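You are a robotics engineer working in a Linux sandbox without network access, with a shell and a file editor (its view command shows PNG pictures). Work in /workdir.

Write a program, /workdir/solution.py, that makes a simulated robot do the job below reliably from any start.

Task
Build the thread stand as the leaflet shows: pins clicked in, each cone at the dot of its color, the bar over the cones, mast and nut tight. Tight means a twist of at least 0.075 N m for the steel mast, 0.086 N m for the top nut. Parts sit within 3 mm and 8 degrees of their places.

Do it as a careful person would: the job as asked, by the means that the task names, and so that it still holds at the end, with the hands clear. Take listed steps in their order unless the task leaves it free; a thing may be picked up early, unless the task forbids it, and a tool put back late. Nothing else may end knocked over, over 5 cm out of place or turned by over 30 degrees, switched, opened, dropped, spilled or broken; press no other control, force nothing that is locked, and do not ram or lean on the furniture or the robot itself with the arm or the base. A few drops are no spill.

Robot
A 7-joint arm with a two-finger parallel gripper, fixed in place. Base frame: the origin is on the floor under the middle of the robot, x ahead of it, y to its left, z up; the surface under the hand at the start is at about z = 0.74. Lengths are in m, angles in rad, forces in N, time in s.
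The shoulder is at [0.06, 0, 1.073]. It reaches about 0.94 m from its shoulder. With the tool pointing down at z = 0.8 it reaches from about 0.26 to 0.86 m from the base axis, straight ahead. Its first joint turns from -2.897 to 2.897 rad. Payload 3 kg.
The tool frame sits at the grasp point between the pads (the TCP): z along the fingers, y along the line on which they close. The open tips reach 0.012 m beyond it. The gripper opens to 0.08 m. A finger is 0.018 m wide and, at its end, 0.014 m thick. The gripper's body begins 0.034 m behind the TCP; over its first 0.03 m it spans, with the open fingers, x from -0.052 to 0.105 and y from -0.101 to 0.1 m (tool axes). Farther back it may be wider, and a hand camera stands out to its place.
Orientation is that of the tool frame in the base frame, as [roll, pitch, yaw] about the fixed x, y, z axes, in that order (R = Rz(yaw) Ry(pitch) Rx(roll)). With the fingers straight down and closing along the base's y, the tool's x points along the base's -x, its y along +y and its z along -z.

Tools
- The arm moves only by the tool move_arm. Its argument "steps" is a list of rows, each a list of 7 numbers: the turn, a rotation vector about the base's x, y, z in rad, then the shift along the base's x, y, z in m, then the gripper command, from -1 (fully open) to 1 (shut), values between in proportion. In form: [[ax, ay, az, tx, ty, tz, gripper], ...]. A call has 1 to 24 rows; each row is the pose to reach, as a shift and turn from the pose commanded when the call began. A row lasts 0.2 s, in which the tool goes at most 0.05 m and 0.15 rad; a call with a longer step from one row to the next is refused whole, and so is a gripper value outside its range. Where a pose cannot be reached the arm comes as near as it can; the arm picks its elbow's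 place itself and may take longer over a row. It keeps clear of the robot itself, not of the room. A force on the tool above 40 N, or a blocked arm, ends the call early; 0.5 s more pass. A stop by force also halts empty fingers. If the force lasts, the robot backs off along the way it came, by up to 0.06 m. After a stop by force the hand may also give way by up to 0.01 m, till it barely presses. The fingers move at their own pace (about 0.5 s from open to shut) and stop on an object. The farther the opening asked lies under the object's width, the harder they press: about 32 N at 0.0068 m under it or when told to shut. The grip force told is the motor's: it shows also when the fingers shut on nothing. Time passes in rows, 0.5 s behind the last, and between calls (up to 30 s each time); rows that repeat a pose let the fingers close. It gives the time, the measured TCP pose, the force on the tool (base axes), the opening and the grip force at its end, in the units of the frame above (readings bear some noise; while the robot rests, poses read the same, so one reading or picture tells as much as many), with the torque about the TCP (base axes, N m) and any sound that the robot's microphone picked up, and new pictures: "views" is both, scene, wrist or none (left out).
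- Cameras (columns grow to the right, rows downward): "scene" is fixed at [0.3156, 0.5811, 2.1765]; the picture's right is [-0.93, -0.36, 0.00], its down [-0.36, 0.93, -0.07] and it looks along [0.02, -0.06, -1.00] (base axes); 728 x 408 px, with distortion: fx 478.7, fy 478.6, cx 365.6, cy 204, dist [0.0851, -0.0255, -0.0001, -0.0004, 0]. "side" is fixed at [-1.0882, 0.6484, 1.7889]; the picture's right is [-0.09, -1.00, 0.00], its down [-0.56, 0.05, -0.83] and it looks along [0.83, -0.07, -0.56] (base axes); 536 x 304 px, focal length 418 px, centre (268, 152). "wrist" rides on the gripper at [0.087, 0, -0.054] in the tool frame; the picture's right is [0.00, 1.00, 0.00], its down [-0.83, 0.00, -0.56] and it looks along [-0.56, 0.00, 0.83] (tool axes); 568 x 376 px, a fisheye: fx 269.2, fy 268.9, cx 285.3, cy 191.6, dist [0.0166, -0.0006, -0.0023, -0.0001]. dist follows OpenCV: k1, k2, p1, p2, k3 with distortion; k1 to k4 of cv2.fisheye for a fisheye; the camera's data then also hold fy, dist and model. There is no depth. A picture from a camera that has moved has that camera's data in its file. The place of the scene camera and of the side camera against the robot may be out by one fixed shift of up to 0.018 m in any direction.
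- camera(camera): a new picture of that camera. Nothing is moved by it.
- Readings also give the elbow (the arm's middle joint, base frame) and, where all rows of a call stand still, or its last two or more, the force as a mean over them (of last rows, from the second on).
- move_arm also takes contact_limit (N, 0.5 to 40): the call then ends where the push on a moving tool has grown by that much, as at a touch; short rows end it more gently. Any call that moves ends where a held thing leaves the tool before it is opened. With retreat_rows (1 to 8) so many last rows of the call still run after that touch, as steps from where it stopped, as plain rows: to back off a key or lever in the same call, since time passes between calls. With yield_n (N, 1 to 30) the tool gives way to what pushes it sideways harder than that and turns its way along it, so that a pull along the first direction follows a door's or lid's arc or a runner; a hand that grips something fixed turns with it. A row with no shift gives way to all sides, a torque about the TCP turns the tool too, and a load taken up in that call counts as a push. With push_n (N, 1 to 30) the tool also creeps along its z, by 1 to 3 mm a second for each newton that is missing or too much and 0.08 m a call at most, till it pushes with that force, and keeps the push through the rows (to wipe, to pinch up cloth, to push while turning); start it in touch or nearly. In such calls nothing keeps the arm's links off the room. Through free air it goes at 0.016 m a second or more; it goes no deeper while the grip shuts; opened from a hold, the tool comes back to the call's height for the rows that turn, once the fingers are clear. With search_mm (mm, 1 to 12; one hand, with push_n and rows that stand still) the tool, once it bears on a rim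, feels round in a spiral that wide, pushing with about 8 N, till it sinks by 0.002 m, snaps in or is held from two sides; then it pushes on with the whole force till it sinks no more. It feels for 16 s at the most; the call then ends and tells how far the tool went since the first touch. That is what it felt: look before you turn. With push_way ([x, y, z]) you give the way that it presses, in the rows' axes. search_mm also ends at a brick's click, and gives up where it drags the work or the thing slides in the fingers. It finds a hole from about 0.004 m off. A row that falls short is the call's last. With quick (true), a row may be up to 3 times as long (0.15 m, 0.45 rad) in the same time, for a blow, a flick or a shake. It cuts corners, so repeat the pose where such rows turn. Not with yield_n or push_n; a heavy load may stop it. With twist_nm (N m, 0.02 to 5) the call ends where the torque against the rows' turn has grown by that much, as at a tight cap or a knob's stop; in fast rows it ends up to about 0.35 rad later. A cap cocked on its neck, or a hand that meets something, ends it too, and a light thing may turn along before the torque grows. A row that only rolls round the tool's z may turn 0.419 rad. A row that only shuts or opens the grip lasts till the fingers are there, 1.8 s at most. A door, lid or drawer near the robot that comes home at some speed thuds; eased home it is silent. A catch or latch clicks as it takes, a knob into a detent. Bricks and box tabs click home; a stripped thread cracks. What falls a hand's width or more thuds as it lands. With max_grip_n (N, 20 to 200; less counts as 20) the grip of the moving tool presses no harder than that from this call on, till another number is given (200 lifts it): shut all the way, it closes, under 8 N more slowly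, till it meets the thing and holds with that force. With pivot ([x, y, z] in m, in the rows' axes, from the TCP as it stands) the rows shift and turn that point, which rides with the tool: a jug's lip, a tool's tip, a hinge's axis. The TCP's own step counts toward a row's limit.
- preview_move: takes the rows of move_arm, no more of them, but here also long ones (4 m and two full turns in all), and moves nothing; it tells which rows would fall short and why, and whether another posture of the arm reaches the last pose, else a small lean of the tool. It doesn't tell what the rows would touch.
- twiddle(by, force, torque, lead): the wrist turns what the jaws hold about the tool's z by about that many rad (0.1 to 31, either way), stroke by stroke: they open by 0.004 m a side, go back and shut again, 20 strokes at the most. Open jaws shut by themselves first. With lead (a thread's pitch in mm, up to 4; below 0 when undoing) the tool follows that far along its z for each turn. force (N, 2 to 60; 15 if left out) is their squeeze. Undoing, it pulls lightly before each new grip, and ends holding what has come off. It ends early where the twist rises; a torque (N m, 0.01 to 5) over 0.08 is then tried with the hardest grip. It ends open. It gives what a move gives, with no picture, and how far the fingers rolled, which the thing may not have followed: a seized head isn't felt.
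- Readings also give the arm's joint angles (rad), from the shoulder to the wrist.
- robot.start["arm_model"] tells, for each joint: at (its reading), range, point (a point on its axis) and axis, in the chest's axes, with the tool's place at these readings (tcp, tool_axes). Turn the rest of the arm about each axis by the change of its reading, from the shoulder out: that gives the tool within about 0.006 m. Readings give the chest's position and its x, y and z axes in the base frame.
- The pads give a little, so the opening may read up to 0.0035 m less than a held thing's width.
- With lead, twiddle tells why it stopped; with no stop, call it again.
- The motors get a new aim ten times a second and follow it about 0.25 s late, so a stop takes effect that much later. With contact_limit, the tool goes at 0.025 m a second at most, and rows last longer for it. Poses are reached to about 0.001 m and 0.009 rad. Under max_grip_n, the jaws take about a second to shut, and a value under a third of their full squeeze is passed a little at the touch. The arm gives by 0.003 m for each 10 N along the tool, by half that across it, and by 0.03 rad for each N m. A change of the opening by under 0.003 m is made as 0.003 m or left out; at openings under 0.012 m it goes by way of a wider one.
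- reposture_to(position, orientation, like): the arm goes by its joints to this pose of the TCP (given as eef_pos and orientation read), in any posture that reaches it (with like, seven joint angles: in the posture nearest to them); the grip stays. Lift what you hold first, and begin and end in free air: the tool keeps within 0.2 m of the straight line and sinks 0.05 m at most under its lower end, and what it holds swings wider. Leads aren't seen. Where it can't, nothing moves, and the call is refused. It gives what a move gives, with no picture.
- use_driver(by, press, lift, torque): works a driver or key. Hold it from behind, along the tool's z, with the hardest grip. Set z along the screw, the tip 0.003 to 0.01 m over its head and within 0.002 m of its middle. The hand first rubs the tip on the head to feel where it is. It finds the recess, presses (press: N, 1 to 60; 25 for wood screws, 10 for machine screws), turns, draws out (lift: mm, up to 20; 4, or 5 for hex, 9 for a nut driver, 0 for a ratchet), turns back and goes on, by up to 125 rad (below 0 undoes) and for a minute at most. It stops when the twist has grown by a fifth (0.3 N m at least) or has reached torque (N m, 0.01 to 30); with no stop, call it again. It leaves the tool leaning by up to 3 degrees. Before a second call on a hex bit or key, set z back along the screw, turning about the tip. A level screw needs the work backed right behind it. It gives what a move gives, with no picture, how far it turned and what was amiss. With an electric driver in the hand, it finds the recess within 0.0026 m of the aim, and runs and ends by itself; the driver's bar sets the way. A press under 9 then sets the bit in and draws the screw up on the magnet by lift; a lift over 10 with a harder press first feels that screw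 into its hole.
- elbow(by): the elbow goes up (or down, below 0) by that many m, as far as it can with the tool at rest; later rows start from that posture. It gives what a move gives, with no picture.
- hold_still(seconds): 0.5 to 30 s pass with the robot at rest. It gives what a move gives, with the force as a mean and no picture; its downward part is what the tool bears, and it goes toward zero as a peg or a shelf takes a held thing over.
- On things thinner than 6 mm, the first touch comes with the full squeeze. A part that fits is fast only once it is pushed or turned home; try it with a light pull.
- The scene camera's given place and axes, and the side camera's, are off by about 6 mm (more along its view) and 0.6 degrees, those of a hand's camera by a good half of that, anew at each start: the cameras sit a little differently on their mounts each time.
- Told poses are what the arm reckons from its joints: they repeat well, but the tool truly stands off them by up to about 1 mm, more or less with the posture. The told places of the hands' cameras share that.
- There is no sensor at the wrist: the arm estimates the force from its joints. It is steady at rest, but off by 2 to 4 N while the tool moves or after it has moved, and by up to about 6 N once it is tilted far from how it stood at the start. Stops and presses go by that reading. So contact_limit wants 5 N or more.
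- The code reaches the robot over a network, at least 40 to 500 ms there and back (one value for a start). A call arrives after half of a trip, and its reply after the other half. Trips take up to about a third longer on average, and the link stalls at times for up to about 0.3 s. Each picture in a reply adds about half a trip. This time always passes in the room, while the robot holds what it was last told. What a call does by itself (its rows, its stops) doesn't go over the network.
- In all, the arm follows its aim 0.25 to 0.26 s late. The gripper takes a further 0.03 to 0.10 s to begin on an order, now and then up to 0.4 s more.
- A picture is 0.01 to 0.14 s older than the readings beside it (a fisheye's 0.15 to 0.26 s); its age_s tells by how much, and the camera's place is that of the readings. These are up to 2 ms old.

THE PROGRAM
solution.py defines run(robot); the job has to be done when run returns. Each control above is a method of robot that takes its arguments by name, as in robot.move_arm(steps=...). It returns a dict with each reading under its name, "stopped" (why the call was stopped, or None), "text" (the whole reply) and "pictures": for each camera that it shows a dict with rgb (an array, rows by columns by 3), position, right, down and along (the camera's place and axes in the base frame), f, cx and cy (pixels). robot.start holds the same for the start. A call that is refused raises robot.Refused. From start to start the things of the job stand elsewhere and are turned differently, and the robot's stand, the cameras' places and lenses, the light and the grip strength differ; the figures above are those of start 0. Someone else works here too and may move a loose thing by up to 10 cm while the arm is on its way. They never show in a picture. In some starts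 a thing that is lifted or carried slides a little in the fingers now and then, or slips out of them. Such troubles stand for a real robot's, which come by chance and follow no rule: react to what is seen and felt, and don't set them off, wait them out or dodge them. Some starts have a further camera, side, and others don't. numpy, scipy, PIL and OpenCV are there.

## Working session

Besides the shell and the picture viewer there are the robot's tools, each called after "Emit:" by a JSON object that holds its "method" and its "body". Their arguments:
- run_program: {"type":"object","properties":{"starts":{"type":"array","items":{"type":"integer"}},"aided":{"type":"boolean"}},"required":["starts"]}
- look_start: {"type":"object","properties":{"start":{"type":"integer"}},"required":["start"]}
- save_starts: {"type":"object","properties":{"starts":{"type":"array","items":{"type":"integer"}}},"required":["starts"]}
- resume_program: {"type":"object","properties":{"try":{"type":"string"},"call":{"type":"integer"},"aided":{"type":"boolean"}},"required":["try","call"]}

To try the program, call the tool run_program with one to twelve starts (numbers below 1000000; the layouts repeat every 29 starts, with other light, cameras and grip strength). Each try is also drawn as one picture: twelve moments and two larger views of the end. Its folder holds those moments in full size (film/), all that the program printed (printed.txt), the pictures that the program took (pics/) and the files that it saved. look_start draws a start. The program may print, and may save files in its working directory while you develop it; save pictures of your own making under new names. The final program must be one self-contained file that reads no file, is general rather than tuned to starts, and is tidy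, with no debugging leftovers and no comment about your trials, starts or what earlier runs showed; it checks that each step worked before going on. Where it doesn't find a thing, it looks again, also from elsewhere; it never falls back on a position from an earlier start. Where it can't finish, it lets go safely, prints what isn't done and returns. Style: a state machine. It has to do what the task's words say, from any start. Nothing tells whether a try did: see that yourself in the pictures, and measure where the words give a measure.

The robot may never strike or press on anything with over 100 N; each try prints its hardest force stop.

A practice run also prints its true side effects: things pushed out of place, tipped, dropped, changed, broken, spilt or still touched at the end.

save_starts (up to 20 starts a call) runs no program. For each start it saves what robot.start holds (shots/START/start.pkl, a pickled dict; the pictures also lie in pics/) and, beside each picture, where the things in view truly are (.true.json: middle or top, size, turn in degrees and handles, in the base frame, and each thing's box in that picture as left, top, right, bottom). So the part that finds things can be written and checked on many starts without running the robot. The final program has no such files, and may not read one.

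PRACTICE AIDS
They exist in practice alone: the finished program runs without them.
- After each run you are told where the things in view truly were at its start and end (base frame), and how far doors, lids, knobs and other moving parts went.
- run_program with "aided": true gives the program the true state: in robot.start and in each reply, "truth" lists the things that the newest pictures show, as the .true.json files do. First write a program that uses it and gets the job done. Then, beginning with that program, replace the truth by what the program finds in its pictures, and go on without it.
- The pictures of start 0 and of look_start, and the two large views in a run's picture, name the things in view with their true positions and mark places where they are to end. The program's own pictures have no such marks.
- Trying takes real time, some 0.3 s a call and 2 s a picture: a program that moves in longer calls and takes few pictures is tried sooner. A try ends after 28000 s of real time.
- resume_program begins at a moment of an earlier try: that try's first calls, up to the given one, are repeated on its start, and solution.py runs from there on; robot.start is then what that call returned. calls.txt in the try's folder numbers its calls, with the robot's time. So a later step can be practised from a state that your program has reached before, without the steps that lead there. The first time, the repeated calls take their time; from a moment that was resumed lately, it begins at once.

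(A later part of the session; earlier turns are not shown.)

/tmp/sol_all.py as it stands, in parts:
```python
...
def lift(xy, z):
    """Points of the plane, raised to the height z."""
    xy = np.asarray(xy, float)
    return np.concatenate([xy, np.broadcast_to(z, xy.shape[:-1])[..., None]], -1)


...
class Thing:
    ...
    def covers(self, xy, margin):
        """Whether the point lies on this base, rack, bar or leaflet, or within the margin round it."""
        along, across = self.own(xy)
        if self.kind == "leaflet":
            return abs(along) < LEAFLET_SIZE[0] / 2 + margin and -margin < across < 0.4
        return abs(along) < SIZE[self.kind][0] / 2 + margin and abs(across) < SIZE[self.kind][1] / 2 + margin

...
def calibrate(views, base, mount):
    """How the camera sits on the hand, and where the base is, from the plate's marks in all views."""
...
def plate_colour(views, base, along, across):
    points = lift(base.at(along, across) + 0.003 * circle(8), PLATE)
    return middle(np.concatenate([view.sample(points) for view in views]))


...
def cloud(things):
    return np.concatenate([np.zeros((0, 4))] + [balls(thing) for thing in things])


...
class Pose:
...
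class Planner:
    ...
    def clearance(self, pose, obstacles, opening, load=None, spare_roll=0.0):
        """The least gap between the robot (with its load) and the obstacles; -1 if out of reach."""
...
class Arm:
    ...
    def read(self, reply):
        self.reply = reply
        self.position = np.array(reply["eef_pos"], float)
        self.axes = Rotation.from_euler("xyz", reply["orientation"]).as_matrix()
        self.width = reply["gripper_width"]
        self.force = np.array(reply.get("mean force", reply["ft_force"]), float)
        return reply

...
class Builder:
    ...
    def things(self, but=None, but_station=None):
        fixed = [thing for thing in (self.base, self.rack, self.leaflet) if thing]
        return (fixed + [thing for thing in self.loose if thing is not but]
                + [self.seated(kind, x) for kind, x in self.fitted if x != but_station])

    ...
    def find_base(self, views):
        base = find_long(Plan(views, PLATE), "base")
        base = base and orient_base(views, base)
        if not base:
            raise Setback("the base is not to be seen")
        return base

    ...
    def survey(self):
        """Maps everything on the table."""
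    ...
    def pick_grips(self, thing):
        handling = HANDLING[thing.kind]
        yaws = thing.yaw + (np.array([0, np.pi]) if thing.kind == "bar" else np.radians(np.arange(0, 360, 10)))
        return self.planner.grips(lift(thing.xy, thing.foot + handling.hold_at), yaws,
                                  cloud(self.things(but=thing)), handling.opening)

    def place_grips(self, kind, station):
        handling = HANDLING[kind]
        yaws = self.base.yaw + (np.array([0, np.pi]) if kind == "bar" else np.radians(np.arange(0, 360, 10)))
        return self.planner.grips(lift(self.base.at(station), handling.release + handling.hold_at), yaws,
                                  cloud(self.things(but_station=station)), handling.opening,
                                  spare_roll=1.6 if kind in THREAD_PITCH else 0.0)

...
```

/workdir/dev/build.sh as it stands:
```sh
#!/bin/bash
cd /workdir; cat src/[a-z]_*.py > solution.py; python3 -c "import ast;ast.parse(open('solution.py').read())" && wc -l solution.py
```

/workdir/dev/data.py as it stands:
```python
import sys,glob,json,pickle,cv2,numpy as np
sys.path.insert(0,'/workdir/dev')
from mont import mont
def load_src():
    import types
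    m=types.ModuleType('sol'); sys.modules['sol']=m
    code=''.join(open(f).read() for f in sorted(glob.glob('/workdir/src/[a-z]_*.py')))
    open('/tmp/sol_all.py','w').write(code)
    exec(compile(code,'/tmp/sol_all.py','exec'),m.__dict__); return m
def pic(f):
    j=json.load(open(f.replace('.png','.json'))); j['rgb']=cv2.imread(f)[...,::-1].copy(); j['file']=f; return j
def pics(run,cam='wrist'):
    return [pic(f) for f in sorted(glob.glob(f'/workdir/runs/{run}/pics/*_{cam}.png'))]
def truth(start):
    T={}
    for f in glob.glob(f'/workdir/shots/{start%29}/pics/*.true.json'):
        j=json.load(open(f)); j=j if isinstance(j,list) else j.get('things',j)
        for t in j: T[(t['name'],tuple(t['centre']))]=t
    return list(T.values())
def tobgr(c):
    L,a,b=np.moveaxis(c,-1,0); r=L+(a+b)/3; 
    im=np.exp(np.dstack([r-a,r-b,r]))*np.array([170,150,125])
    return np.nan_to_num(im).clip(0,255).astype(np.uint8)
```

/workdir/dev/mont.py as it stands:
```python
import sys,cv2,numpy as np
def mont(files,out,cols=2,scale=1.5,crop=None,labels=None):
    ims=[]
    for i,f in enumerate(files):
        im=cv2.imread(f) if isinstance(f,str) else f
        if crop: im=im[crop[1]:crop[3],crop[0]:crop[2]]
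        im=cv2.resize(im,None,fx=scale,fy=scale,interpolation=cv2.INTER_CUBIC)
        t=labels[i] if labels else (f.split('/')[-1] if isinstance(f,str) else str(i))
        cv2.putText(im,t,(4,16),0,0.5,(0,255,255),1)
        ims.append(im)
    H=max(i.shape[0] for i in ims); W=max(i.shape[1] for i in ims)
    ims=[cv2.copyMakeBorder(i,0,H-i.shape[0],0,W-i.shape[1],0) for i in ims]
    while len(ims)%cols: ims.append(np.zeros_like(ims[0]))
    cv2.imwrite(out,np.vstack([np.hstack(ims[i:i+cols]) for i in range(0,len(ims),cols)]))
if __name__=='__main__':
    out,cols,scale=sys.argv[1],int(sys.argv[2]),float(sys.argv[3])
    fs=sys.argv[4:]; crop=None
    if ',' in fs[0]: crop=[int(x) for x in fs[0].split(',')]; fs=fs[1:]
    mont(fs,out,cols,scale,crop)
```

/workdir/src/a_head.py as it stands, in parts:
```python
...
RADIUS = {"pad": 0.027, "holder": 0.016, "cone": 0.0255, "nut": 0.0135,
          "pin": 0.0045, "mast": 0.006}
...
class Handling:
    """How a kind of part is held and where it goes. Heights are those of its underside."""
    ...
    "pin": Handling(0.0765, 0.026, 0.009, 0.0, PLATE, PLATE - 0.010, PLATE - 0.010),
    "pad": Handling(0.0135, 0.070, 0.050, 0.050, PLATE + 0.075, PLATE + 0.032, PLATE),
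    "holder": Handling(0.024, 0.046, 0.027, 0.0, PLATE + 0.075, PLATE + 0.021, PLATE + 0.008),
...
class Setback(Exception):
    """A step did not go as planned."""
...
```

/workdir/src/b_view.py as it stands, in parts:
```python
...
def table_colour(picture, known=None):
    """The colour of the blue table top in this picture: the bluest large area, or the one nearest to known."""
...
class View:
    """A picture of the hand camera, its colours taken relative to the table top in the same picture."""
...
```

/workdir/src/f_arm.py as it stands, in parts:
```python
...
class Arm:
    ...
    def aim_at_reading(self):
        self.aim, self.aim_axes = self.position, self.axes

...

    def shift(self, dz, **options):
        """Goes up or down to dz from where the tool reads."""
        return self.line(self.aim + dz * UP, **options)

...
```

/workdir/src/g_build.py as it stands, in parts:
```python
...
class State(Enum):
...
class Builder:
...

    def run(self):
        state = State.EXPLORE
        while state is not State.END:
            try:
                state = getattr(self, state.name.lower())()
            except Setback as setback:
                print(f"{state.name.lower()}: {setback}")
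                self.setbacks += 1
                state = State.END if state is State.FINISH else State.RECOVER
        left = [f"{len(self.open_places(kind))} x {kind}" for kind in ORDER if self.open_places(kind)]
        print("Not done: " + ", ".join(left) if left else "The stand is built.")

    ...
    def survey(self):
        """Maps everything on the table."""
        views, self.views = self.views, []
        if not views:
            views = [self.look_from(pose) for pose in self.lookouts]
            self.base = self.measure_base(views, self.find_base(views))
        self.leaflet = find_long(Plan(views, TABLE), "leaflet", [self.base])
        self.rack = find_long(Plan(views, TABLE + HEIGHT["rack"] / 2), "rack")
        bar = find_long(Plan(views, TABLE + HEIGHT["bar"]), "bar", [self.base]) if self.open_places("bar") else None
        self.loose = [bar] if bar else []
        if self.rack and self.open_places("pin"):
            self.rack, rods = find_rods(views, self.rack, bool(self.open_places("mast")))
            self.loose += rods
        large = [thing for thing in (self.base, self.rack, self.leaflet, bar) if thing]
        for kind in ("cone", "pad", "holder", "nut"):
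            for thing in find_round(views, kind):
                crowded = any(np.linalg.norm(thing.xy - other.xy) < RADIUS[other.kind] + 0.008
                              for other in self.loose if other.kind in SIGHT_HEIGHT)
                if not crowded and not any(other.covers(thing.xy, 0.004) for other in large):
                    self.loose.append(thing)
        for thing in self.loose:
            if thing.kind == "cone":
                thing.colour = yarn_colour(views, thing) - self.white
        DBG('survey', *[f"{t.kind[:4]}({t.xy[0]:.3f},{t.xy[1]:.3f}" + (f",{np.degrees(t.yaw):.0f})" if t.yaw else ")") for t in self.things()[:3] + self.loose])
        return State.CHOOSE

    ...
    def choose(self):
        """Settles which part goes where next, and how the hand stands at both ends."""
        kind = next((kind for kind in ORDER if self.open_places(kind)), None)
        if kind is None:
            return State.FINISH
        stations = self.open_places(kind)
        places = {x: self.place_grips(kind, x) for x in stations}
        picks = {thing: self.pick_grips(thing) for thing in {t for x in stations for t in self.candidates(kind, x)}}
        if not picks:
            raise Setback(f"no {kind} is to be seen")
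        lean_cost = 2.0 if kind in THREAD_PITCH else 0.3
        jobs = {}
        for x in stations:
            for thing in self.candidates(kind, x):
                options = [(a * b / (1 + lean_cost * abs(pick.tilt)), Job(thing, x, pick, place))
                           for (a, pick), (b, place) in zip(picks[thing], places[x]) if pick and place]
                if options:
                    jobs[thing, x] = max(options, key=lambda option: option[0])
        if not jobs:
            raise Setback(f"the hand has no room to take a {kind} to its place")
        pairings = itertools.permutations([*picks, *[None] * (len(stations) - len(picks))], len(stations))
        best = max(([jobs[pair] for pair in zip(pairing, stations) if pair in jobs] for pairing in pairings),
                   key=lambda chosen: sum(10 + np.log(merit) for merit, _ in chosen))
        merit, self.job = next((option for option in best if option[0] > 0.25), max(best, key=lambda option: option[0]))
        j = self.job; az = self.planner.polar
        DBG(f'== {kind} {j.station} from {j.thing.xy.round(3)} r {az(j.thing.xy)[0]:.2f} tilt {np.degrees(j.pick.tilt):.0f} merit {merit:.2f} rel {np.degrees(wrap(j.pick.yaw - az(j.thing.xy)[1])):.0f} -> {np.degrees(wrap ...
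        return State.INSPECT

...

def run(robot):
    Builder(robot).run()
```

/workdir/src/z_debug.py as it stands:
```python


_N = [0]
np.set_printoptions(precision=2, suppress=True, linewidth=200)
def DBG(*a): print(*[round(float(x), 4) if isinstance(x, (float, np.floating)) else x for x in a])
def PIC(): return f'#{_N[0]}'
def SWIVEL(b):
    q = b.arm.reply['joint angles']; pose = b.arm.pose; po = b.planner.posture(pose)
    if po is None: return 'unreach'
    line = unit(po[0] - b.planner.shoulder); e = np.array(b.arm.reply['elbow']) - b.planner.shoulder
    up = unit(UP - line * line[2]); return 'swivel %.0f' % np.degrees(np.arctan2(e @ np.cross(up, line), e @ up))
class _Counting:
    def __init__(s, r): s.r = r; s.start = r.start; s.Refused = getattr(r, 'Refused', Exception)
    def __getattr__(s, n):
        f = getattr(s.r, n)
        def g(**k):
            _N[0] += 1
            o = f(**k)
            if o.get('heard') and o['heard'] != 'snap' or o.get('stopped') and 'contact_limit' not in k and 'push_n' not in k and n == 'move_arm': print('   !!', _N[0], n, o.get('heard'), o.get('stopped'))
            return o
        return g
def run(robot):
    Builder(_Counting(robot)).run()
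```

```bash
cd /workdir && head -120 runs/012_start0/printed.txt | sed 's/np.float64//g; s/array//g' | cut -c1-190
```

```text
mount [-0.06 -3.27  1.3 ] [-0.33  0.64  0.29] views 21 az [-15.02  98.43]
survey base(0.346,0.417,315) rack(0.173,0.669,120) leaf(0.387,0.633,322) bar(0.199,0.301,128) pin(0.218,0.592,120) pin(0.197,0.629,120) pin(0.175,0.665,120) pin(0.154,0.701,120) mast(0.128,0
== mast 0.0 from [0.13 0.75] r 0.75 tilt 0 merit 1.00 rel 26 -> 19
  rod 0.79
  seen [-0.09 -0.12]
  at [ 0.15 -0.19  0.5 ] swivel 25
  grip 0.0118 32.2 #33
  base 8 (([0.13, 0.24]), (-0.013501345373863542)) 
  arrive #36 0.0118
  base 8 (([-0.13,  0.01]), (0.06844575011802535)) 
  over [0.66 0.25 2.5 ] swivel 2
  lowered [ 0.39 -0.41  5.5 ] True
  quarter 5.1017 None
  twiddle 1.5017 19.897 None None
  twiddle 0.6017 4.398 None the twist at the wrist rose to the torque asked for
  base 8 (([ 0.89, -2.21]), (-0.3004722109319849)) 
  done #49 236.8
== pin -0.055 from [0.22 0.59] r 0.61 tilt -30 merit 0.70 rel -135 -> 13
  rod 0.59
  seen [-0.18  0.83]
  at [ 0.67  0.26 -0.4 ] swivel -20
  grip 0.009 32.2 #59
  base 7 (([-0.22,  0.45]), (0.10592437110868076)) 
  arrive #62 0.009
  base 6 (([-0.09,  0.01]), (-0.08822889442717599)) 
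  over [0.   0.07 2.  ] swivel -17
  lowered [ 0.2  -0.33  4.9 ] True
  press 25 snap [-1.67 -4.85 19.07] 0.2001
  pull 5.32 0.0 24.02
  base 6 (([ 0.08, -0.27]), (0.02662141271340224)) 
  done #76 295.3
== pin 0.055 from [0.15 0.7 ] r 0.71 tilt -12 merit 0.72 rel 38 -> -44
  rod 0.78
  seen [ 0.27 -0.02]
  at [ 0.29  0.17 -0.1 ] swivel -23
  grip 0.009 32.4 #85
  base 6 (([0.34, 0.04]), (-0.032986967854416245)) 
  arrive #88 0.009
  base 5 (([0.25, 0.26]), (0.014159670424064835)) 
  over [ 0.06 -0.15  2.2 ] swivel -4
  lowered [ 0.26 -0.25  4.3 ] True
  press 25 snap [-4.07 -3.91 19.25] -0.2024
  pull 5.48 0.0 25.2
  base 6 (([-0.16,  0.07]), (-0.025086492828329605)) 
  done #102 347.9
== pin -0.125 from [0.2  0.63] r 0.64 tilt 0 merit 0.96 rel 23 -> 26
  rod 0.65
  seen [-0.44 -0.08]
  at [-0.01  0.35  0.7 ] swivel -16
  grip 0.0083 32.1 #112
  base 3 None [[-0.4, -0.6], [-0.4, -0.5], [-0.3, -0.6]]
  arrive #114 0.0083
  base 3 None [[-0.3, -0.1], [-0.3, -0.1], [-0.2, -0.2]]
  over [-0.01 -0.8   2.  ] swivel -10
  lowered [ 0.59 -0.3   5.  ] True
  press 25 snap [-2.8  -3.81 19.6 ] 0.2
  pull 4.55 0.0 23.97
  base 2 None [[0.2, 0.1], [0.3, 0.2]]
  done #128 399.5
== pin 0.125 from [0.17 0.67] r 0.67 tilt 0 merit 0.95 rel 20 -> 74
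  rod 0.77
  seen [-0.05 -0.14]
  at [ 0.33 -0.07 -0.2 ] swivel -9
  grip 0.0083 32.3 #137
  base 4 (([0.34, 0.19]), (0.01943017106998518)) 
  arrive #140 0.009
  base 3 None [[-0.8, -0.3], [-0.7, -0.3], [-0.6, -0.3]]
  over [-0.03 -0.2   2.7 ] swivel -0
  lowered [0.47 0.1  4.9 ] True
  press 25 snap [-3.29 -3.31 18.92] 0.0018
  pull 2.2 0.0 23.61
  base 3 (([0.36, 0.31]), (-0.06603288521865076)) 
  done #154 450.9
== pad 0.055 from [0.11 0.49] r 0.50 tilt -4 merit 0.59 rel 16 -> -54
  seen [-0.99 -0.72]
  at [0.17 0.12 0.3 ] swivel -11
   !! 163 move_arm None stopped in row 3: the held thing left the tool; the commanded pose is now the measured one
  grip 0.0493 1.7 #163
  base 3 (([0.61, 0.08]), (0.012134787314902628)) 
  arrive #166 0.0493
  base 2 None [[-0.2, 0.2], [-0.2, 0.2]]
  over [-0.6   0.23  2.7 ] swivel -4
  lowered [-0.3   0.63 -0.5 ] False
  base 3 (([-0.12, -0.06]), (-0.003453866066352384)) 
  verify [ 0.28 -0.22]
  done #176 500.5
== pad -0.125 from [0.38 0.53] r 0.62 tilt -16 merit 0.81 rel 12 -> 26
  seen [-1.16 -0.59]
  at [ 0.33  0.54 -0.22] swivel -14
   !! 186 move_arm None stopped in row 3: the held thing left the tool; the commanded pose is now the measured one
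  grip 0.0499 1.9 #186
  base 2 None [[-0.4, -0.3], [-0.3, -0.3]]
  arrive #188 0.0499
  base 2 None [[-0.4, -0.3], [-0.3, -0.2]]
  over [-0.26 -0.72  2.3 ] swivel -13
  lowered [0.24 0.08 0.2 ] False
  base 3 (([0.43, 0.31]), (0.0202276859555518)) 
  verify [0.11 0.59]
  done #198 548.2
== pad 0.125 from [-0.07  0.64] r 0.65 tilt 0 merit 0.87 rel 18 -> -36
  seen [-0.68 -0.38]
  at [ 0.11  0.15 -0.4 ] swivel -15
  grip 0.0502 0.8 #207
  base 2 None [[0.3, 0.2], [0.3, 0.0]]
  arrive #210 0.0502
  base 2 None [[0.3, 0.3], [0.3, 0.3]]
  over [ 0.27 -0.23  2.7 ] swivel 2
  lowered [-0.33  0.17 -0.1 ] False
  base 3 (([-0.14, -0.5 ]), (-0.02208184244365385)) 
  verify [0.62 0.37]
  done #220 597.4
choose: the hand has no room to take a pad to its place
survey base(0.347,0.416,-45) rack(0.171,0.672,120) leaf(0.387,0.632,320) bar(0.195,0.300,128) cone(0.434,0.167) cone(0.558,0.147) cone(0.643,0.220) cone(0.535,0.289) cone(0.501,0.079) cone(0
choose: the hand has no room to take a pad to its place
survey base(0.347,0.415,-45) rack(0.171,0.672,120) leaf(0.387,0.632,320) bar(0.195,0.300,128) cone(0.434,0.167) cone(0.558,0.147) cone(0.643,0.219) cone(0.535,0.289) cone(0.502,0.078) cone(0
choose: the hand has no room to take a pad to its place
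Traceback (most recent call last):
```

```bash
cd /workdir && tail -8 runs/012_start0/calls.txt | cut -c1-400; ls runs/012_start0/pics | wc -l; python3 dev/mont.py v/a.png 3 1.1 runs/012_start0/pics/{033,036,059,062,163,166,176,186,220}_wrist.png
```

```text
263 738.0 s move_arm
264 740.6 s move_arm
265 743.2 s move_arm
266 745.8 s move_arm
267 749.1 s move_arm
268 751.9 s move_arm
269 754.7 s move_arm
270 756.2 s move_arm
230[ WARN:0@0.009] global loadsave.cpp:275 findDecoder imread_('runs/012_start0/pics/033_wrist.png'): can't open/read file: check file path/integrity
Traceback (most recent call last):
  File "/workdir/dev/mont.py", line 19, in <module>
    mont(fs,out,cols,scale,crop)
    ~~~~^^^^^^^^^^^^^^^^^^^^^^^^
  File "/workdir/dev/mont.py", line 7, in mont
    im=cv2.resize(im,None,fx=scale,fy=scale,interpolation=cv2.INTER_CUBIC)
cv2.error: OpenCV(4.12.0) /io/opencv/modules/imgproc/src/resize.cpp:4208: error: (-215:Assertion failed) !ssize.empty() in function 'resize'
```

View /workdir/v/a.png

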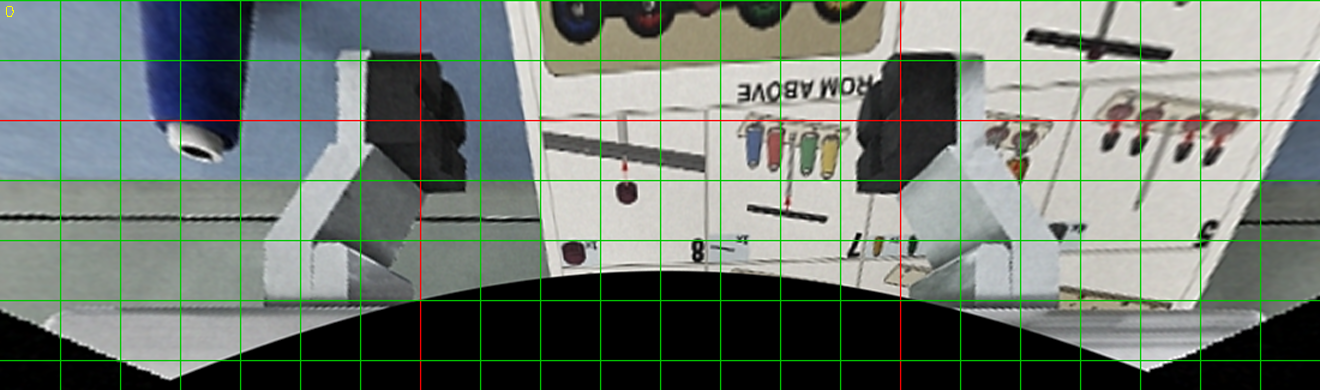

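```bash
cd /workdir && ls runs/012_start0/pics | grep png | sed 's/_wrist.png//' | tr '\n' ' '; sed -n 28,52p runs/012_start0/calls.txt | tr '\n' ';'
```

```text
000_scene.png 000_side.png 000 002 003 005 006 008 009 011 012 014 015 017 018 020 021 023 024 028 029 031 032 034 037 038 047 051 054 069 070 072 081 084 086 099 101 102 110 113 115 128 131 132 140 142 144 157 158 159 167 170 173 185 186 189 195 198 200 209 210 212 220 222 224 233 234 236 242 246 248 256 260 262 263 264 265 266 267 268 269 270 271 272 273 275 276 277 280 281 282 284 285 286 287 288 289 290 291 292 293 294 295 296 300 301 302 303 304 305 306 307 309 310 311 28 101.6 s move_arm;29 102.7 s move_arm;30 104.4 s move_arm;31 105.9 s move_arm;32 106.9 s move_arm;33 108.3 s move_arm;34 110.3 s move_arm;35 115.0 s move_arm;36 117.4 s move_arm;37 118.4 s elbow;38 121.7 s move_arm;39 122.9 s move_arm;40 124.0 s move_arm;41 125.0 s move_arm;42 125.9 s move_arm;43 126.9 s move_arm;44 128.5 s move_arm;45 131.5 s move_arm;46 199.9 s twiddle;47 232.5 s twiddle;48 233.9 s move_arm;49 236.8 s move_arm;50 246.9 s move_arm;51 249.7 s move_arm;52 250.6 s elbow;
```

```bash
cd /workdir && python3 - <<'E'
s=open('src/z_debug.py').read()
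s=s.replace("_N = [0]","_N = [0, 0]").replace("return f'#{_N[0]}'","return f'c{_N[0]}/p{_N[1]}'").replace("            o = f(**k)\n","            o = f(**k)\n            _N[1] += 'wrist' in (o.get('pictures') or {})\n")
open('src/z_debug.py','w').write(s)
E
cat > dev/pv.py <<'E'
# usage: pv.py run cols scale [crop] idx...   (idx = n-th wrist picture)
import sys,glob; sys.path.insert(0,'/workdir/dev')
from mont import mont
r=glob.glob(f'/workdir/runs/{sys.argv[1]}*')[0]; F=sorted(glob.glob(r+'/pics/*_wrist.png'),key=lambda f:int(f.split('/')[-1].split('_')[0]))
a=sys.argv[4:]; crop=None
if ',' in a[0]: crop=[int(x) for x in a[0].split(',')]; a=a[1:]
mont([F[int(i)] for i in a],'/workdir/v/a.png',int(sys.argv[2]),float(sys.argv[3]),crop,labels=a)
E
python3 dev/mont.py v/a.png 3 1.0 runs/012_start0/pics/{047,051,081,084,195,200,209,220,256}_wrist.png
```

```text
(no output)
```

View /workdir/v/a.png

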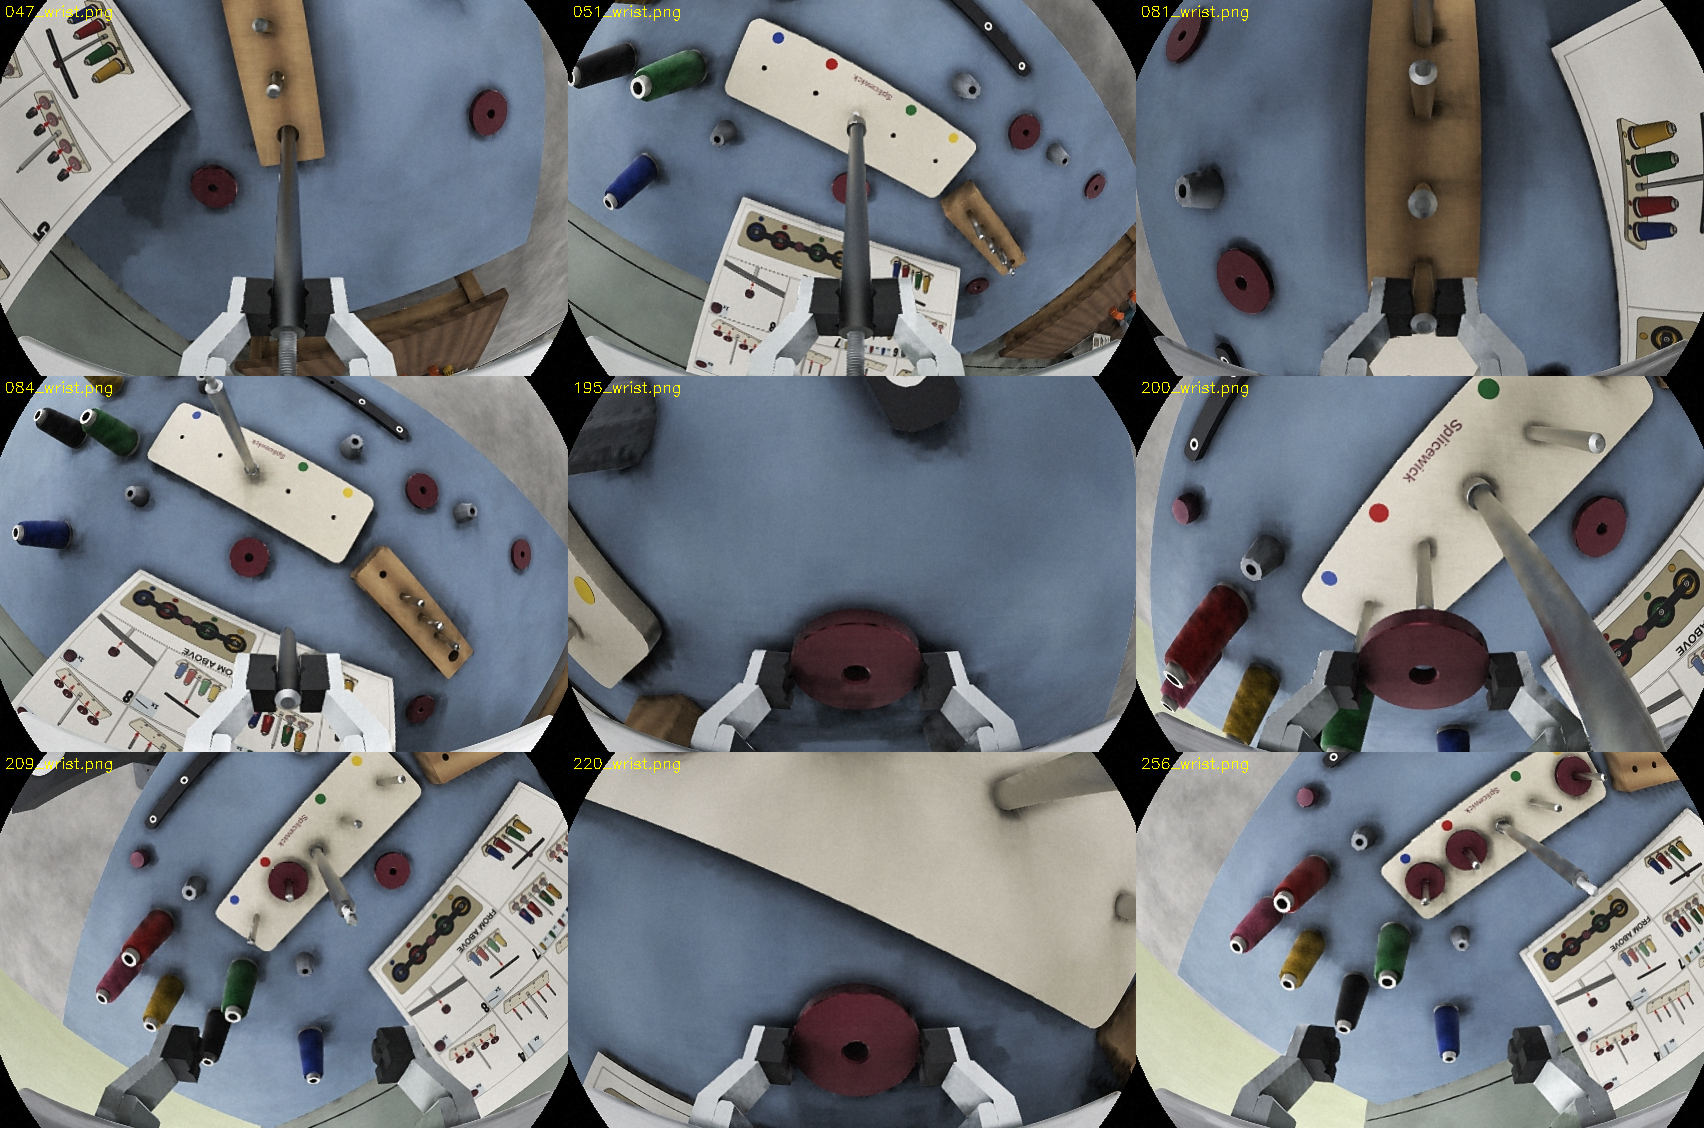

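```bash
cd /workdir && cat >> dev/data.py <<'E'
def wrist_files(run):
    r=glob.glob(f'/workdir/runs/{run}*')[0]
    return sorted(glob.glob(r+'/pics/*_wrist.png'),key=lambda f:int(f.split('/')[-1].split('_')[0]))
def replay(S,run,n=None,survey=True):
    """Builder after explore+survey from a run's pictures"""
    import re
    r=glob.glob(f'/workdir/runs/{run}*')[0]; st=int(r.split('start')[-1])
    if n is None: n=int(re.search(r'views (\d+)',open(r+'/printed.txt').read()).group(1))
    class R: pass
    F=wrist_files(run); rb=R(); rb.start=pickle.load(open(f'/workdir/shots/{st%29}/start.pkl','rb')); rb.start['pictures']['wrist']=pic(F[0]); B=S.Builder(rb)
    P=[pic(f) for f in F[1:n+1]]; B.table=np.median([S.table_colour(p) for p in P[:6]],0)
    V=[S.View(p,B.mount,B.table) for p in P]
    B.mount,B.base=S.calibrate(V,B.find_base(V),np.zeros(6))
    B.white=S.plate_colour(V,B.base,0.09,0.03); B.dots={x:S.plate_colour(V,B.base,x,-0.04)-B.white for x in S.STATIONS}; B.views=V; B.V=V
    B.get=lambda i:S.View(pic(F[i]),B.mount,B.table)
    if survey: B.survey()
    return B
E
cat > /tmp/a.py <<'E'
import sys,time; sys.path.insert(0,'dev')
from data import *
S=load_src(); B=replay(S,'012')
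B.loose=[t for t in B.loose if t.kind not in('pin','mast')]; B.fitted=[('mast',0.0)]+[('pin',x) for x in S.STATIONS]
pad=[t for t in B.loose if t.kind=='pad' and t.xy[1]>0.8][0]
print(np.degrees(B.planner.TILTS))
print([round(float(a),2) for a,p in B.pick_grips(pad)])
for x in S.STATIONS: print(x,[round(float(a),2) for a,p in B.place_grips('pad',x)])
for tilt in (-35,-30,-25,-20):
  for o in B.things(but=pad)[:3]:
    print(tilt,o.kind,[int(1e3*B.planner.clearance(S.Pose(S.lift(pad.xy,0.756),np.radians(y+82),np.radians(tilt)),S.cloud([o]),0.07)) for y in range(130,220,10)])
E
python3 /tmp/a.py | cut -c1-200
```

```text
survey base(0.346,0.417,315) rack(0.173,0.669,120) leaf(0.387,0.633,322) bar(0.199,0.301,128) pin(0.218,0.592,120) pin(0.197,0.629,120) pin(0.175,0.665,120) pin(0.154,0.701,120) mast(0.128,0.746,120) 
[-35. -30. -25. -20. -16. -12.  -8.  -4.   0.   4.   8.  12.  16.  20.]
[-1.0, -1.0, -1.0, -1.0, -1.0, -1.0, -1.0, -1.0, -1.0, -1.0, -1.0, -1.0, -1.0, -1.0]
-0.125 [0.97, 0.98, 0.99, 0.99, 0.99, 0.98, 0.97, 0.97, 0.96, 0.92, 0.92, 0.93, 0.93, 0.87]
-0.055 [-1.0, 0.47, 0.34, 0.3, 0.26, 0.17, -1.0, 0.52, -1.0, -1.0, -1.0, -1.0, -1.0, -1.0]
0.055 [-1.0, 0.46, -1.0, -1.0, -1.0, -1.0, 0.41, 0.64, 0.32, -1.0, -1.0, -1.0, -1.0, -1.0]
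0.125 [0.37, 0.67, 0.83, 0.89, 0.75, 0.84, 0.76, 0.73, 0.88, 0.31, -1.0, -1.0, 0.42, 0.85]
-35 base [-1000, -1000, 14, -1000, -1000, -1000, -1000, -1000, -1000]
-35 rack [-1000, -1000, -1, -1000, -1000, -1000, -1000, -1000, -1000]
-35 leaflet [-1000, -1000, -11, -1000, -1000, -1000, -1000, -1000, -1000]
-30 base [-1000, -1000, 19, 19, 19, -1000, -1000, -1000, -1000]
-30 rack [-1000, -1000, 2, 2, 0, -1000, -1000, -1000, -1000]
-30 leaflet [-1000, -1000, -12, -19, -25, -1000, -1000, -1000, -1000]
-25 base [-1000, -1000, -1000, 24, 24, 24, -1000, -1000, -1000]
-25 rack [-1000, -1000, -1000, 7, 5, 8, -1000, -1000, -1000]
-25 leaflet [-1000, -1000, -1000, -21, -24, -24, -1000, -1000, -1000]
-20 base [-1000, -1000, -1000, -1000, -1000, -1000, -1000, -1000, -1000]
-20 rack [-1000, -1000, -1000, -1000, -1000, -1000, -1000, -1000, -1000]
-20 leaflet [-1000, -1000, -1000, -1000, -1000, -1000, -1000, -1000, -1000]
```

```bash
cd /workdir && python3 - <<'E'
s=open('src/f_arm.py').read()
i=s.index('    def run(self'); j=s.index('    def shift(')
s=s[:i]+'''    def run(self, frames, step=0.04, views="none", **options):
        """Goes through the frames (position, axes) in rows of at most step. Returns why it stopped early, or None."""
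        path = [(self.aim, self.aim_axes)]
        for position, axes in frames:
            start, start_axes = path[-1]
            turn = Rotation.from_matrix(axes @ start_axes.T).as_rotvec()
            count = max(1, int(np.ceil(max(np.linalg.norm(position - start) / step, np.linalg.norm(turn) / 0.14))))
            path += [(start + share * (position - start), Rotation.from_rotvec(share * turn).as_matrix() @ start_axes)
                     for share in np.arange(1, count + 1) / count]
        for first in range(1, len(path), 21):
            part = path[first:first + 21]
            rows = [[*Rotation.from_matrix(axes @ self.aim_axes.T).as_rotvec(), *(position - self.aim),
                     1 - self.opening / 0.04] for position, axes in part]
            shown = views if first + 21 >= len(path) else "none"
            reply = self.read(self.robot.move_arm(steps=np.array(rows).tolist(), views=shown, **options))
            self.aim, self.aim_axes = part[-1]
            if reply["stopped"] or "push_n" in options:
                self.aim_at_reading()
            if reply["stopped"]:
                return reply["stopped"]
        return None

    def line(self, position=None, axes=None, rest=0, **options):
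        """Goes straight to a position and turns to the axes, then rests for so many rows."""
        frame = (self.aim if position is None else position, self.aim_axes if axes is None else axes)
        return self.run([frame] * (1 + rest), **options)

'''+s[j:]
s=s.replace('"""Goes up or down to dz from where the tool reads."""','"""Goes up or down by dz."""')
open('src/f_arm.py','w').write(s)
s=open('src/g_build.py').read()
s=s.replace("other.covers(thing.xy, 0.004)","other.covers(thing.xy, RADIUS[kind] - 0.006)")
s=s.replace('''            raise Setback(f"the hand has no room to take a {kind} to its place")''','''            DBG('SKIP', kind, stations, [t.xy.round(3) for t in picks]); self.fitted.append((kind, stations[0])); return State.CHOOSE
            raise Setback(f"the hand has no room to take a {kind} to its place")''')
open('src/g_build.py','w').write(s)
s=open('src/a_head.py').read()
s=s.replace("Handling(0.0135, 0.070, 0.050, 0.050,","Handling(0.0135, 0.070, 0.048, 0.048,")
open('src/a_head.py','w').write(s)
s=open('src/z_debug.py').read()
s=s.replace("def DBG(*a): print(*[round(float(x), 4) if isinstance(x, (float, np.floating)) else x for x in a])","""_LOG = [None]
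def DBG(*a):
    t = ' '.join(str(round(float(x), 4) if isinstance(x, (float, np.floating)) else x) for x in a).replace('np.float64', '').replace('array', '')
    if _LOG[0]: _LOG[0].write(t + '\\n'); _LOG[0].flush()
    else: _print(t)
import builtins
_print = builtins.print
def print(*a):
    _print(*[str(x)[:110] for x in a])
    if _LOG[0]: DBG('>>>', PIC(), *a)""")
s=s.replace("print('   !!'","DBG('   !!'").replace("def run(robot):\n","def run(robot):\n    _LOG[0] = open('debug.txt', 'w')\n")
open('src/z_debug.py','w').write(s)
E
sed -i "s#open(r+'/printed.txt').read()#open((glob.glob(r+'/debug.txt')+[r+'/printed.txt'])[0]).read()#" dev/data.py; dev/build.sh
```

```text
1361 solution.py
```

Emit:
{"method": "run_program", "body": {"starts": [1,2,3,4]}}

```text
start 1: the program ran to its end; ended at 918 s after 344 calls; force stops 0; side effects: none; picture: runs/013_start1/film.png
truly, at the start (base frame, m): thread stand base middle [0.57, 0.273, 0.754], turned -49.0 degrees; felt pad middle [0.381, 0.274, 0.744], turned 172.0 degrees; cone holder middle [0.502, 0.178, 0.756], turned 24.0 degrees; yellow thread cone middle [0.833, -0.083, 0.796], turned -52.0 degrees; felt pad middle [0.336, 0.463, 0.744], turned 100.0 degrees; cone holder middle [0.858, 0.263, 0.756], turned 122.0 degrees; green thread cone middle [0.651, 0.037, 0.796], turned 96.0 degrees; felt pad middle [0.256, 0.413, 0.744], turned 163.0 degrees; cone holder middle [0.679, 0.366, 0.756], turned 168.0 degrees; red thread cone middle [0.573, 0.094, 0.796], turned -20.0 degrees; felt pad middle [0.137, 0.569, 0.744], turned 80.0 degrees; cone holder middle [0.571, 0.432, 0.756], turned -95.0 degrees; blue thread cone middle [0.764, 0.099, 0.796], turned -66.0 degrees; thread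 guide bar middle [0.382, 0.176, 0.745], turned -43.0 degrees; spool pin middle [0.459, 0.503, 0.788], turned -61.0 degrees; spool pin middle [0.439, 0.539, 0.788], turned -61.0 degrees
truly, at the end (base frame, m): thread stand base middle [0.569, 0.274, 0.754], turned -49.0 degrees; felt pad middle [0.533, 0.315, 0.758], turned -146.0 degrees; cone holder middle [0.605, 0.233, 0.778], turned -66.0 degrees; yellow thread cone middle [0.833, -0.083, 0.796], turned -52.0 degrees; felt pad middle [0.487, 0.369, 0.758], turned 133.0 degrees; cone holder middle [0.858, 0.263, 0.756], turned 122.0 degrees; green thread cone middle [0.651, 0.037, 0.796], turned 96.0 degrees; felt pad middle [0.653, 0.18, 0.758], turned 75.0 degrees; cone holder middle [0.679, 0.366, 0.756], turned 168.0 degrees; red thread cone middle [0.573, 0.094, 0.796], turned -20.0 degrees; felt pad middle [0.606, 0.233, 0.758], turned 42.0 degrees; cone holder middle [0.533, 0.315, 0.778], turned -13.0 degrees; blue thread cone middle [0.764, 0.099, 0.796], turned -66.0 degrees; thread guide bar middle [0.382, 0.176, 0.745], turned -43.0 degrees; spool pin middle [0.487, 0.369, 0.787], turned -62.0 degrees; spool pin middle [0.533, 0.315, 0.787], turned -55.0 degrees
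inspect: no free way for the arm
survey: the base is not to be seen
survey: the base is not to be seen
survey: the base is not to be seen
Not done: 2 x holder, 4 x cone, 1 x bar, 1 x nut

start 2: the program ran to its end; ended at 487 s after 170 calls; force stops 0; side effects: none; picture: runs/013_start2/film.png
truly, at the start (base frame, m): thread stand base middle [0.547, 0.353, 0.754], turned -47.0 degrees; felt pad middle [0.243, 0.536, 0.744], turned -106.0 degrees; cone holder middle [0.558, 0.554, 0.756], turned -161.0 degrees; yellow thread cone middle [0.812, 0.039, 0.796], turned -148.0 degrees; felt pad middle [0.142, 0.591, 0.744], turned -143.0 degrees; cone holder middle [0.659, 0.39, 0.756], turned 114.0 degrees; green thread cone middle [0.72, 0.112, 0.796], turned -44.0 degrees; felt pad middle [0.284, 0.416, 0.744], turned 58.0 degrees; cone holder middle [0.35, 0.276, 0.756], turned 118.0 degrees; red thread cone middle [0.661, 0.061, 0.796], turned -32.0 degrees; felt pad middle [0.213, 0.706, 0.744], turned -158.0 degrees; cone holder middle [0.874, 0.271, 0.756], turned 75.0 degrees; blue thread cone middle [0.758, 0.196, 0.796], turned -95.0 degrees; thread guide bar middle [0.469, 0.272, 0.745], turned -50.0 degrees; spool pin middle [0.513, 0.632, 0.788], turned -37.0 degrees; spool pin middle [0.48, 0.658, 0.788], turned -37.0 degrees
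truly, at the end (base frame, m): thread stand base middle [0.546, 0.355, 0.754], turned -47.0 degrees; felt pad middle [0.243, 0.536, 0.744], turned -106.0 degrees; cone holder middle [0.558, 0.554, 0.756], turned -161.0 degrees; yellow thread cone middle [0.812, 0.039, 0.796], turned -148.0 degrees; felt pad middle [0.142, 0.591, 0.744], turned -143.0 degrees; cone holder middle [0.659, 0.39, 0.756], turned 114.0 degrees; green thread cone middle [0.72, 0.112, 0.796], turned -44.0 degrees; felt pad middle [0.284, 0.417, 0.744], turned 60.0 degrees; cone holder middle [0.35, 0.276, 0.756], turned 118.0 degrees; red thread cone middle [0.661, 0.061, 0.796], turned -32.0 degrees; felt pad middle [0.213, 0.706, 0.744], turned -158.0 degrees; cone holder middle [0.874, 0.271, 0.756], turned 75.0 degrees; blue thread cone middle [0.758, 0.196, 0.796], turned -95.0 degrees; thread guide bar middle [0.469, 0.272, 0.745], turned -50.0 degrees; spool pin middle [0.509, 0.396, 0.787], turned 94.0 degrees; spool pin middle [0.583, 0.315, 0.787], turned -63.0 degrees
pick: the pad did not come up
Not done: 4 x pad, 4 x holder, 4 x cone, 1 x bar, 1 x nut

start 3: the program ran to its end; ended at 622 s after 219 calls; force stops 0; side effects: none; picture: runs/013_start3/film.png
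truly, at the start (base frame, m): thread stand base middle [0.346, 0.417, 0.754], turned -45.0 degrees; felt pad middle [-0.005, 0.517, 0.744], turned 145.0 degrees; cone holder middle [0.421, 0.562, 0.756], turned 132.0 degrees; yellow thread cone middle [0.546, 0.273, 0.796], turned -81.0 degrees; felt pad middle [0.103, 0.528, 0.744], turned -124.0 degrees; cone holder middle [0.273, 0.355, 0.756], turned 123.0 degrees; green thread cone middle [0.491, 0.205, 0.796], turned 43.0 degrees; felt pad middle [-0.094, 0.578, 0.744], turned 123.0 degrees; cone holder middle [0.442, 0.467, 0.756], turned -110.0 degrees; red thread cone middle [0.413, 0.136, 0.796], turned 165.0 degrees; felt pad middle [0.118, 0.711, 0.744], turned -74.0 degrees; cone holder middle [0.334, 0.565, 0.756], turned -137.0 degrees; blue thread cone middle [0.583, 0.362, 0.796], turned -141.0 degrees; thread guide bar middle [0.256, 0.305, 0.745], turned 133.0 degrees; spool pin middle [0.319, 0.658, 0.788], turned -41.0 degrees; spool pin middle [0.287, 0.685, 0.788], turned -41.0 degrees
truly, at the end (base frame, m): thread stand base middle [0.346, 0.417, 0.754], turned -45.0 degrees; felt pad middle [0.308, 0.456, 0.758], turned -170.0 degrees; cone holder middle [0.421, 0.562, 0.756], turned 132.0 degrees; yellow thread cone middle [0.546, 0.273, 0.796], turned -81.0 degrees; felt pad middle [0.385, 0.378, 0.758], turned 121.0 degrees; cone holder middle [0.273, 0.355, 0.756], turned 123.0 degrees; green thread cone middle [0.491, 0.205, 0.796], turned 43.0 degrees; felt pad middle [0.156, 0.546, 0.744], turned 87.0 degrees; cone holder middle [0.442, 0.467, 0.756], turned -110.0 degrees; red thread cone middle [0.413, 0.136, 0.796], turned 165.0 degrees; felt pad middle [0.118, 0.711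, 0.744], turned -74.0 degrees; cone holder middle [0.334, 0.565, 0.756], turned -137.0 degrees; blue thread cone middle [0.583, 0.362, 0.796], turned -141.0 degrees; thread guide bar middle [0.256, 0.305, 0.745], turned 133.0 degrees; spool pin middle [0.308, 0.456, 0.787], turned 94.0 degrees; spool pin middle [0.258, 0.506, 0.787], turned -52.0 degrees
carry: stopped on the way (stopped in row 21: the held thing left the tool; the commanded pose is now the meas
Not done: 2 x pad, 4 x holder, 4 x cone, 1 x bar, 1 x nut

start 4: the program ran to its end; ended at 788 s after 262 calls; force stops 0; side effects: none; picture: runs/013_start4/film.png
truly, at the start (base frame, m): thread stand base middle [0.402, 0.423, 0.754], turned -44.0 degrees; felt pad middle [0.178, 0.559, 0.744], turned -154.0 degrees; cone holder middle [0.523, 0.608, 0.756], turned -133.0 degrees; yellow thread cone middle [0.67, 0.086, 0.796], turned -125.0 degrees; felt pad middle [-0.006, 0.644, 0.744], turned 152.0 degrees; cone holder middle [0.473, 0.507, 0.756], turned -93.0 degrees; green thread cone middle [0.592, 0.252, 0.796], turned -59.0 degrees; felt pad middle [0.061, 0.543, 0.744], turned 8.0 degrees; cone holder middle [0.297, 0.385, 0.756], turned -75.0 degrees; red thread cone middle [0.509, 0.201, 0.796], turned -65.0 degrees; felt pad middle [0.114, 0.683, 0.744], turned 96.0 degrees; cone holder middle [0.552, 0.461, 0.756], turned -71.0 degrees; blue thread cone middle [0.679, 0.411, 0.796], turned -9.0 degrees; thread guide bar middle [0.225, 0.348, 0.745], turned 128.0 degrees; spool pin middle [0.405, 0.649, 0.788], turned -51.0 degrees; spool pin middle [0.379, 0.682, 0.788], turned -51.0 degrees
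truly, at the end (base frame, m): thread stand base middle [0.402, 0.423, 0.754], turned -44.0 degrees; felt pad middle [0.324, 0.42, 0.756], turned 153.0 degrees; cone holder middle [0.523, 0.608, 0.756], turned -133.0 degrees; yellow thread cone middle [0.67, 0.086, 0.796], turned -125.0 degrees; felt pad middle [0.442, 0.385, 0.758], turned 27.0 degrees; cone holder middle [0.473, 0.507, 0.756], turned -93.0 degrees; green thread cone middle [0.592, 0.252, 0.796], turned -59.0 degrees; felt pad middle [0.362, 0.462, 0.758], turned 73.0 degrees; cone holder middle [0.297, 0.385, 0.756], turned -75.0 degrees; red thread cone middle [0.509, 0.201, 0.796], turned -65.0 degrees; felt pad middle [0.313, 0.511, 0.758], turned 76.0 degrees; cone holder middle [0.552, 0.461, 0.756], turned -71.0 degrees; blue thread cone middle [0.679, 0.411, 0.796], turned -9.0 degrees; thread guide bar middle [0.225, 0.348, 0.745], turned 128.0 degrees; spool pin middle [0.363, 0.461, 0.787], turned 76.0 degrees; spool pin middle [0.442, 0.385, 0.787], turned 17.0 degrees
inspect: the pad is no longer where it was
carry: stopped on the way (stopped in row 20: the held thing left the tool; the commanded pose is now the meas
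Not done: 1 x pad, 4 x holder, 4 x cone, 1 x bar, 1 x nut
```

```bash
cd /workdir; for s in 2 3 4; do echo "--- $s"; grep -v -E "^  (base|rod|seen|at |press|pull|arrive)" runs/013_start$s/debug.txt | awk '/== pad/{p=1} p' | cut -c1-170; done; echo --- 1; tail -12 runs/013_start1/debug.txt | cut -c1-170
```

```text
--- 2
== pad -0.055 from [0.28 0.42] r 0.47 tilt -8 merit 0.71 rel 18 -> 131
   !! 167 move_arm None stopped in row 2: the held thing left the tool; the commanded pose is now the measured one
  grip 0.0492 2.1 c167/p54
>>> c168/p54 pick: the pad did not come up
>>> c170/p56 Not done: 4 x pad, 4 x holder, 4 x cone, 1 x bar, 1 x nut
--- 3
== pad -0.055 from [-0.01  0.52] r 0.52 tilt -4 merit 0.50 rel 33 -> 113
  grip 0.0483 2.0 c170/p54
  over [-0.36  0.06  2.2 ] swivel -5
  lowered [0.25 0.59 0.  ] False
  verify [0.13 0.01]
  done c183/p57 539.4
== pad 0.055 from [0.1  0.53] r 0.53 tilt -4 merit 0.62 rel 25 -> -54
   !! 192 move_arm None stopped in row 2: the held thing left the tool; the commanded pose is now the measured one
  grip 0.0471 4.2 c192/p60
  over [-0.06 -0.16  1.7 ] swivel -5
  lowered [-0.16  0.44  0.2 ] False
  verify [0.2  0.65]
  done c205/p63 588.0
== pad -0.125 from [-0.09  0.58] r 0.60 tilt 0 merit 0.96 rel 25 -> 26
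  grip 0.0486 2.6 c215/p66
   !! 217 move_arm thud stopped in row 21: the held thing left the tool; the commanded pose is now the measured one
>>> c217/p66 carry: stopped on the way (stopped in row 21: the held thing left the tool; the commanded pose is now the measured one)
>>> c219/p68 Not done: 2 x pad, 4 x holder, 4 x cone, 1 x bar, 1 x nut
--- 4
== pad -0.055 from [0.06 0.54] r 0.54 tilt -8 merit 0.65 rel 20 -> 119
  grip 0.0484 2.3 c170/p54
  over [0.13 0.01 2.8 ] swivel -3
  lowered [ 0.23  0.21 -0.6 ] False
  verify [-0.89 -0.06]
  done c183/p57 563.2
== pad 0.055 from [-0.01  0.64] r 0.65 tilt -4 merit 0.62 rel 24 -> -50
   !! 192 move_arm None stopped in row 3: the held thing left the tool; the commanded pose is now the measured one
  grip 0.0461 3.6 c192/p60
  over [0.07 0.04 1.9 ] swivel 2
  lowered [-0.03  0.34  0.4 ] False
  verify [0.81 0.18]
  done c205/p63 618.1
== pad -0.125 from [0.11 0.68] r 0.68 tilt 0 merit 0.96 rel 24 -> 32
>>> c208/p65 inspect: the pad is no longer where it was
survey base(0.402,0.423,-44) rack(0.350,0.720,128) leaf(0.590,0.624,322) bar(0.222,0.352,128) cone(0.509,0.201) cone(0.593,0.252) cone(0.573,0.078) cone(0.714,0.219) cone
== pad -0.125 from [0.07 0.77] r 0.77 tilt 4 merit 0.94 rel 21 -> 32
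  grip 0.0484 2.8 c236/p84
  over [ 0.45 -0.11  2.9 ] swivel 1
  lowered [0.75 0.09 0.3 ] False
  verify [-0.03  0.56]
  done c249/p87 754.6
== pad 0.125 from [0.18 0.56] r 0.57 tilt -20 merit 0.79 rel 22 -> -82
   !! 258 move_arm None stopped in row 2: the held thing left the tool; the commanded pose is now the measured one
  grip 0.0478 1.5 c258/p90
   !! 260 move_arm None stopped in row 20: the held thing left the tool; the commanded pose is now the measured one
>>> c260/p90 carry: stopped on the way (stopped in row 20: the held thing left the tool; the commanded pose is now the measured one)
   !! 262 move_arm thud None
>>> c262/p92 Not done: 1 x pad, 4 x holder, 4 x cone, 1 x bar, 1 x nut
--- 1
  arrive c274/p85 0.027
  base 4 (([-0.51,  0.03]), (0.032289721244477855)) 
  over [-0.11  0.06  2.7 ] swivel -2
  lowered [-0.21 -0.14  0.2 ] False
  base 4 (([ 0.56, -0.12]), (-0.04428509907165197)) 
  done c284/p87 745.9
== holder -0.125 from [0.86 0.26] r 0.84 tilt -35 merit 0.55 rel -138 -> 51
>>> c287/p88 inspect: no free way for the arm
>>> c307/p104 survey: the base is not to be seen
>>> c325/p120 survey: the base is not to be seen
>>> c343/p136 survey: the base is not to be seen
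>>> c344/p137 Not done: 2 x holder, 4 x cone, 1 x bar, 1 x nut
```

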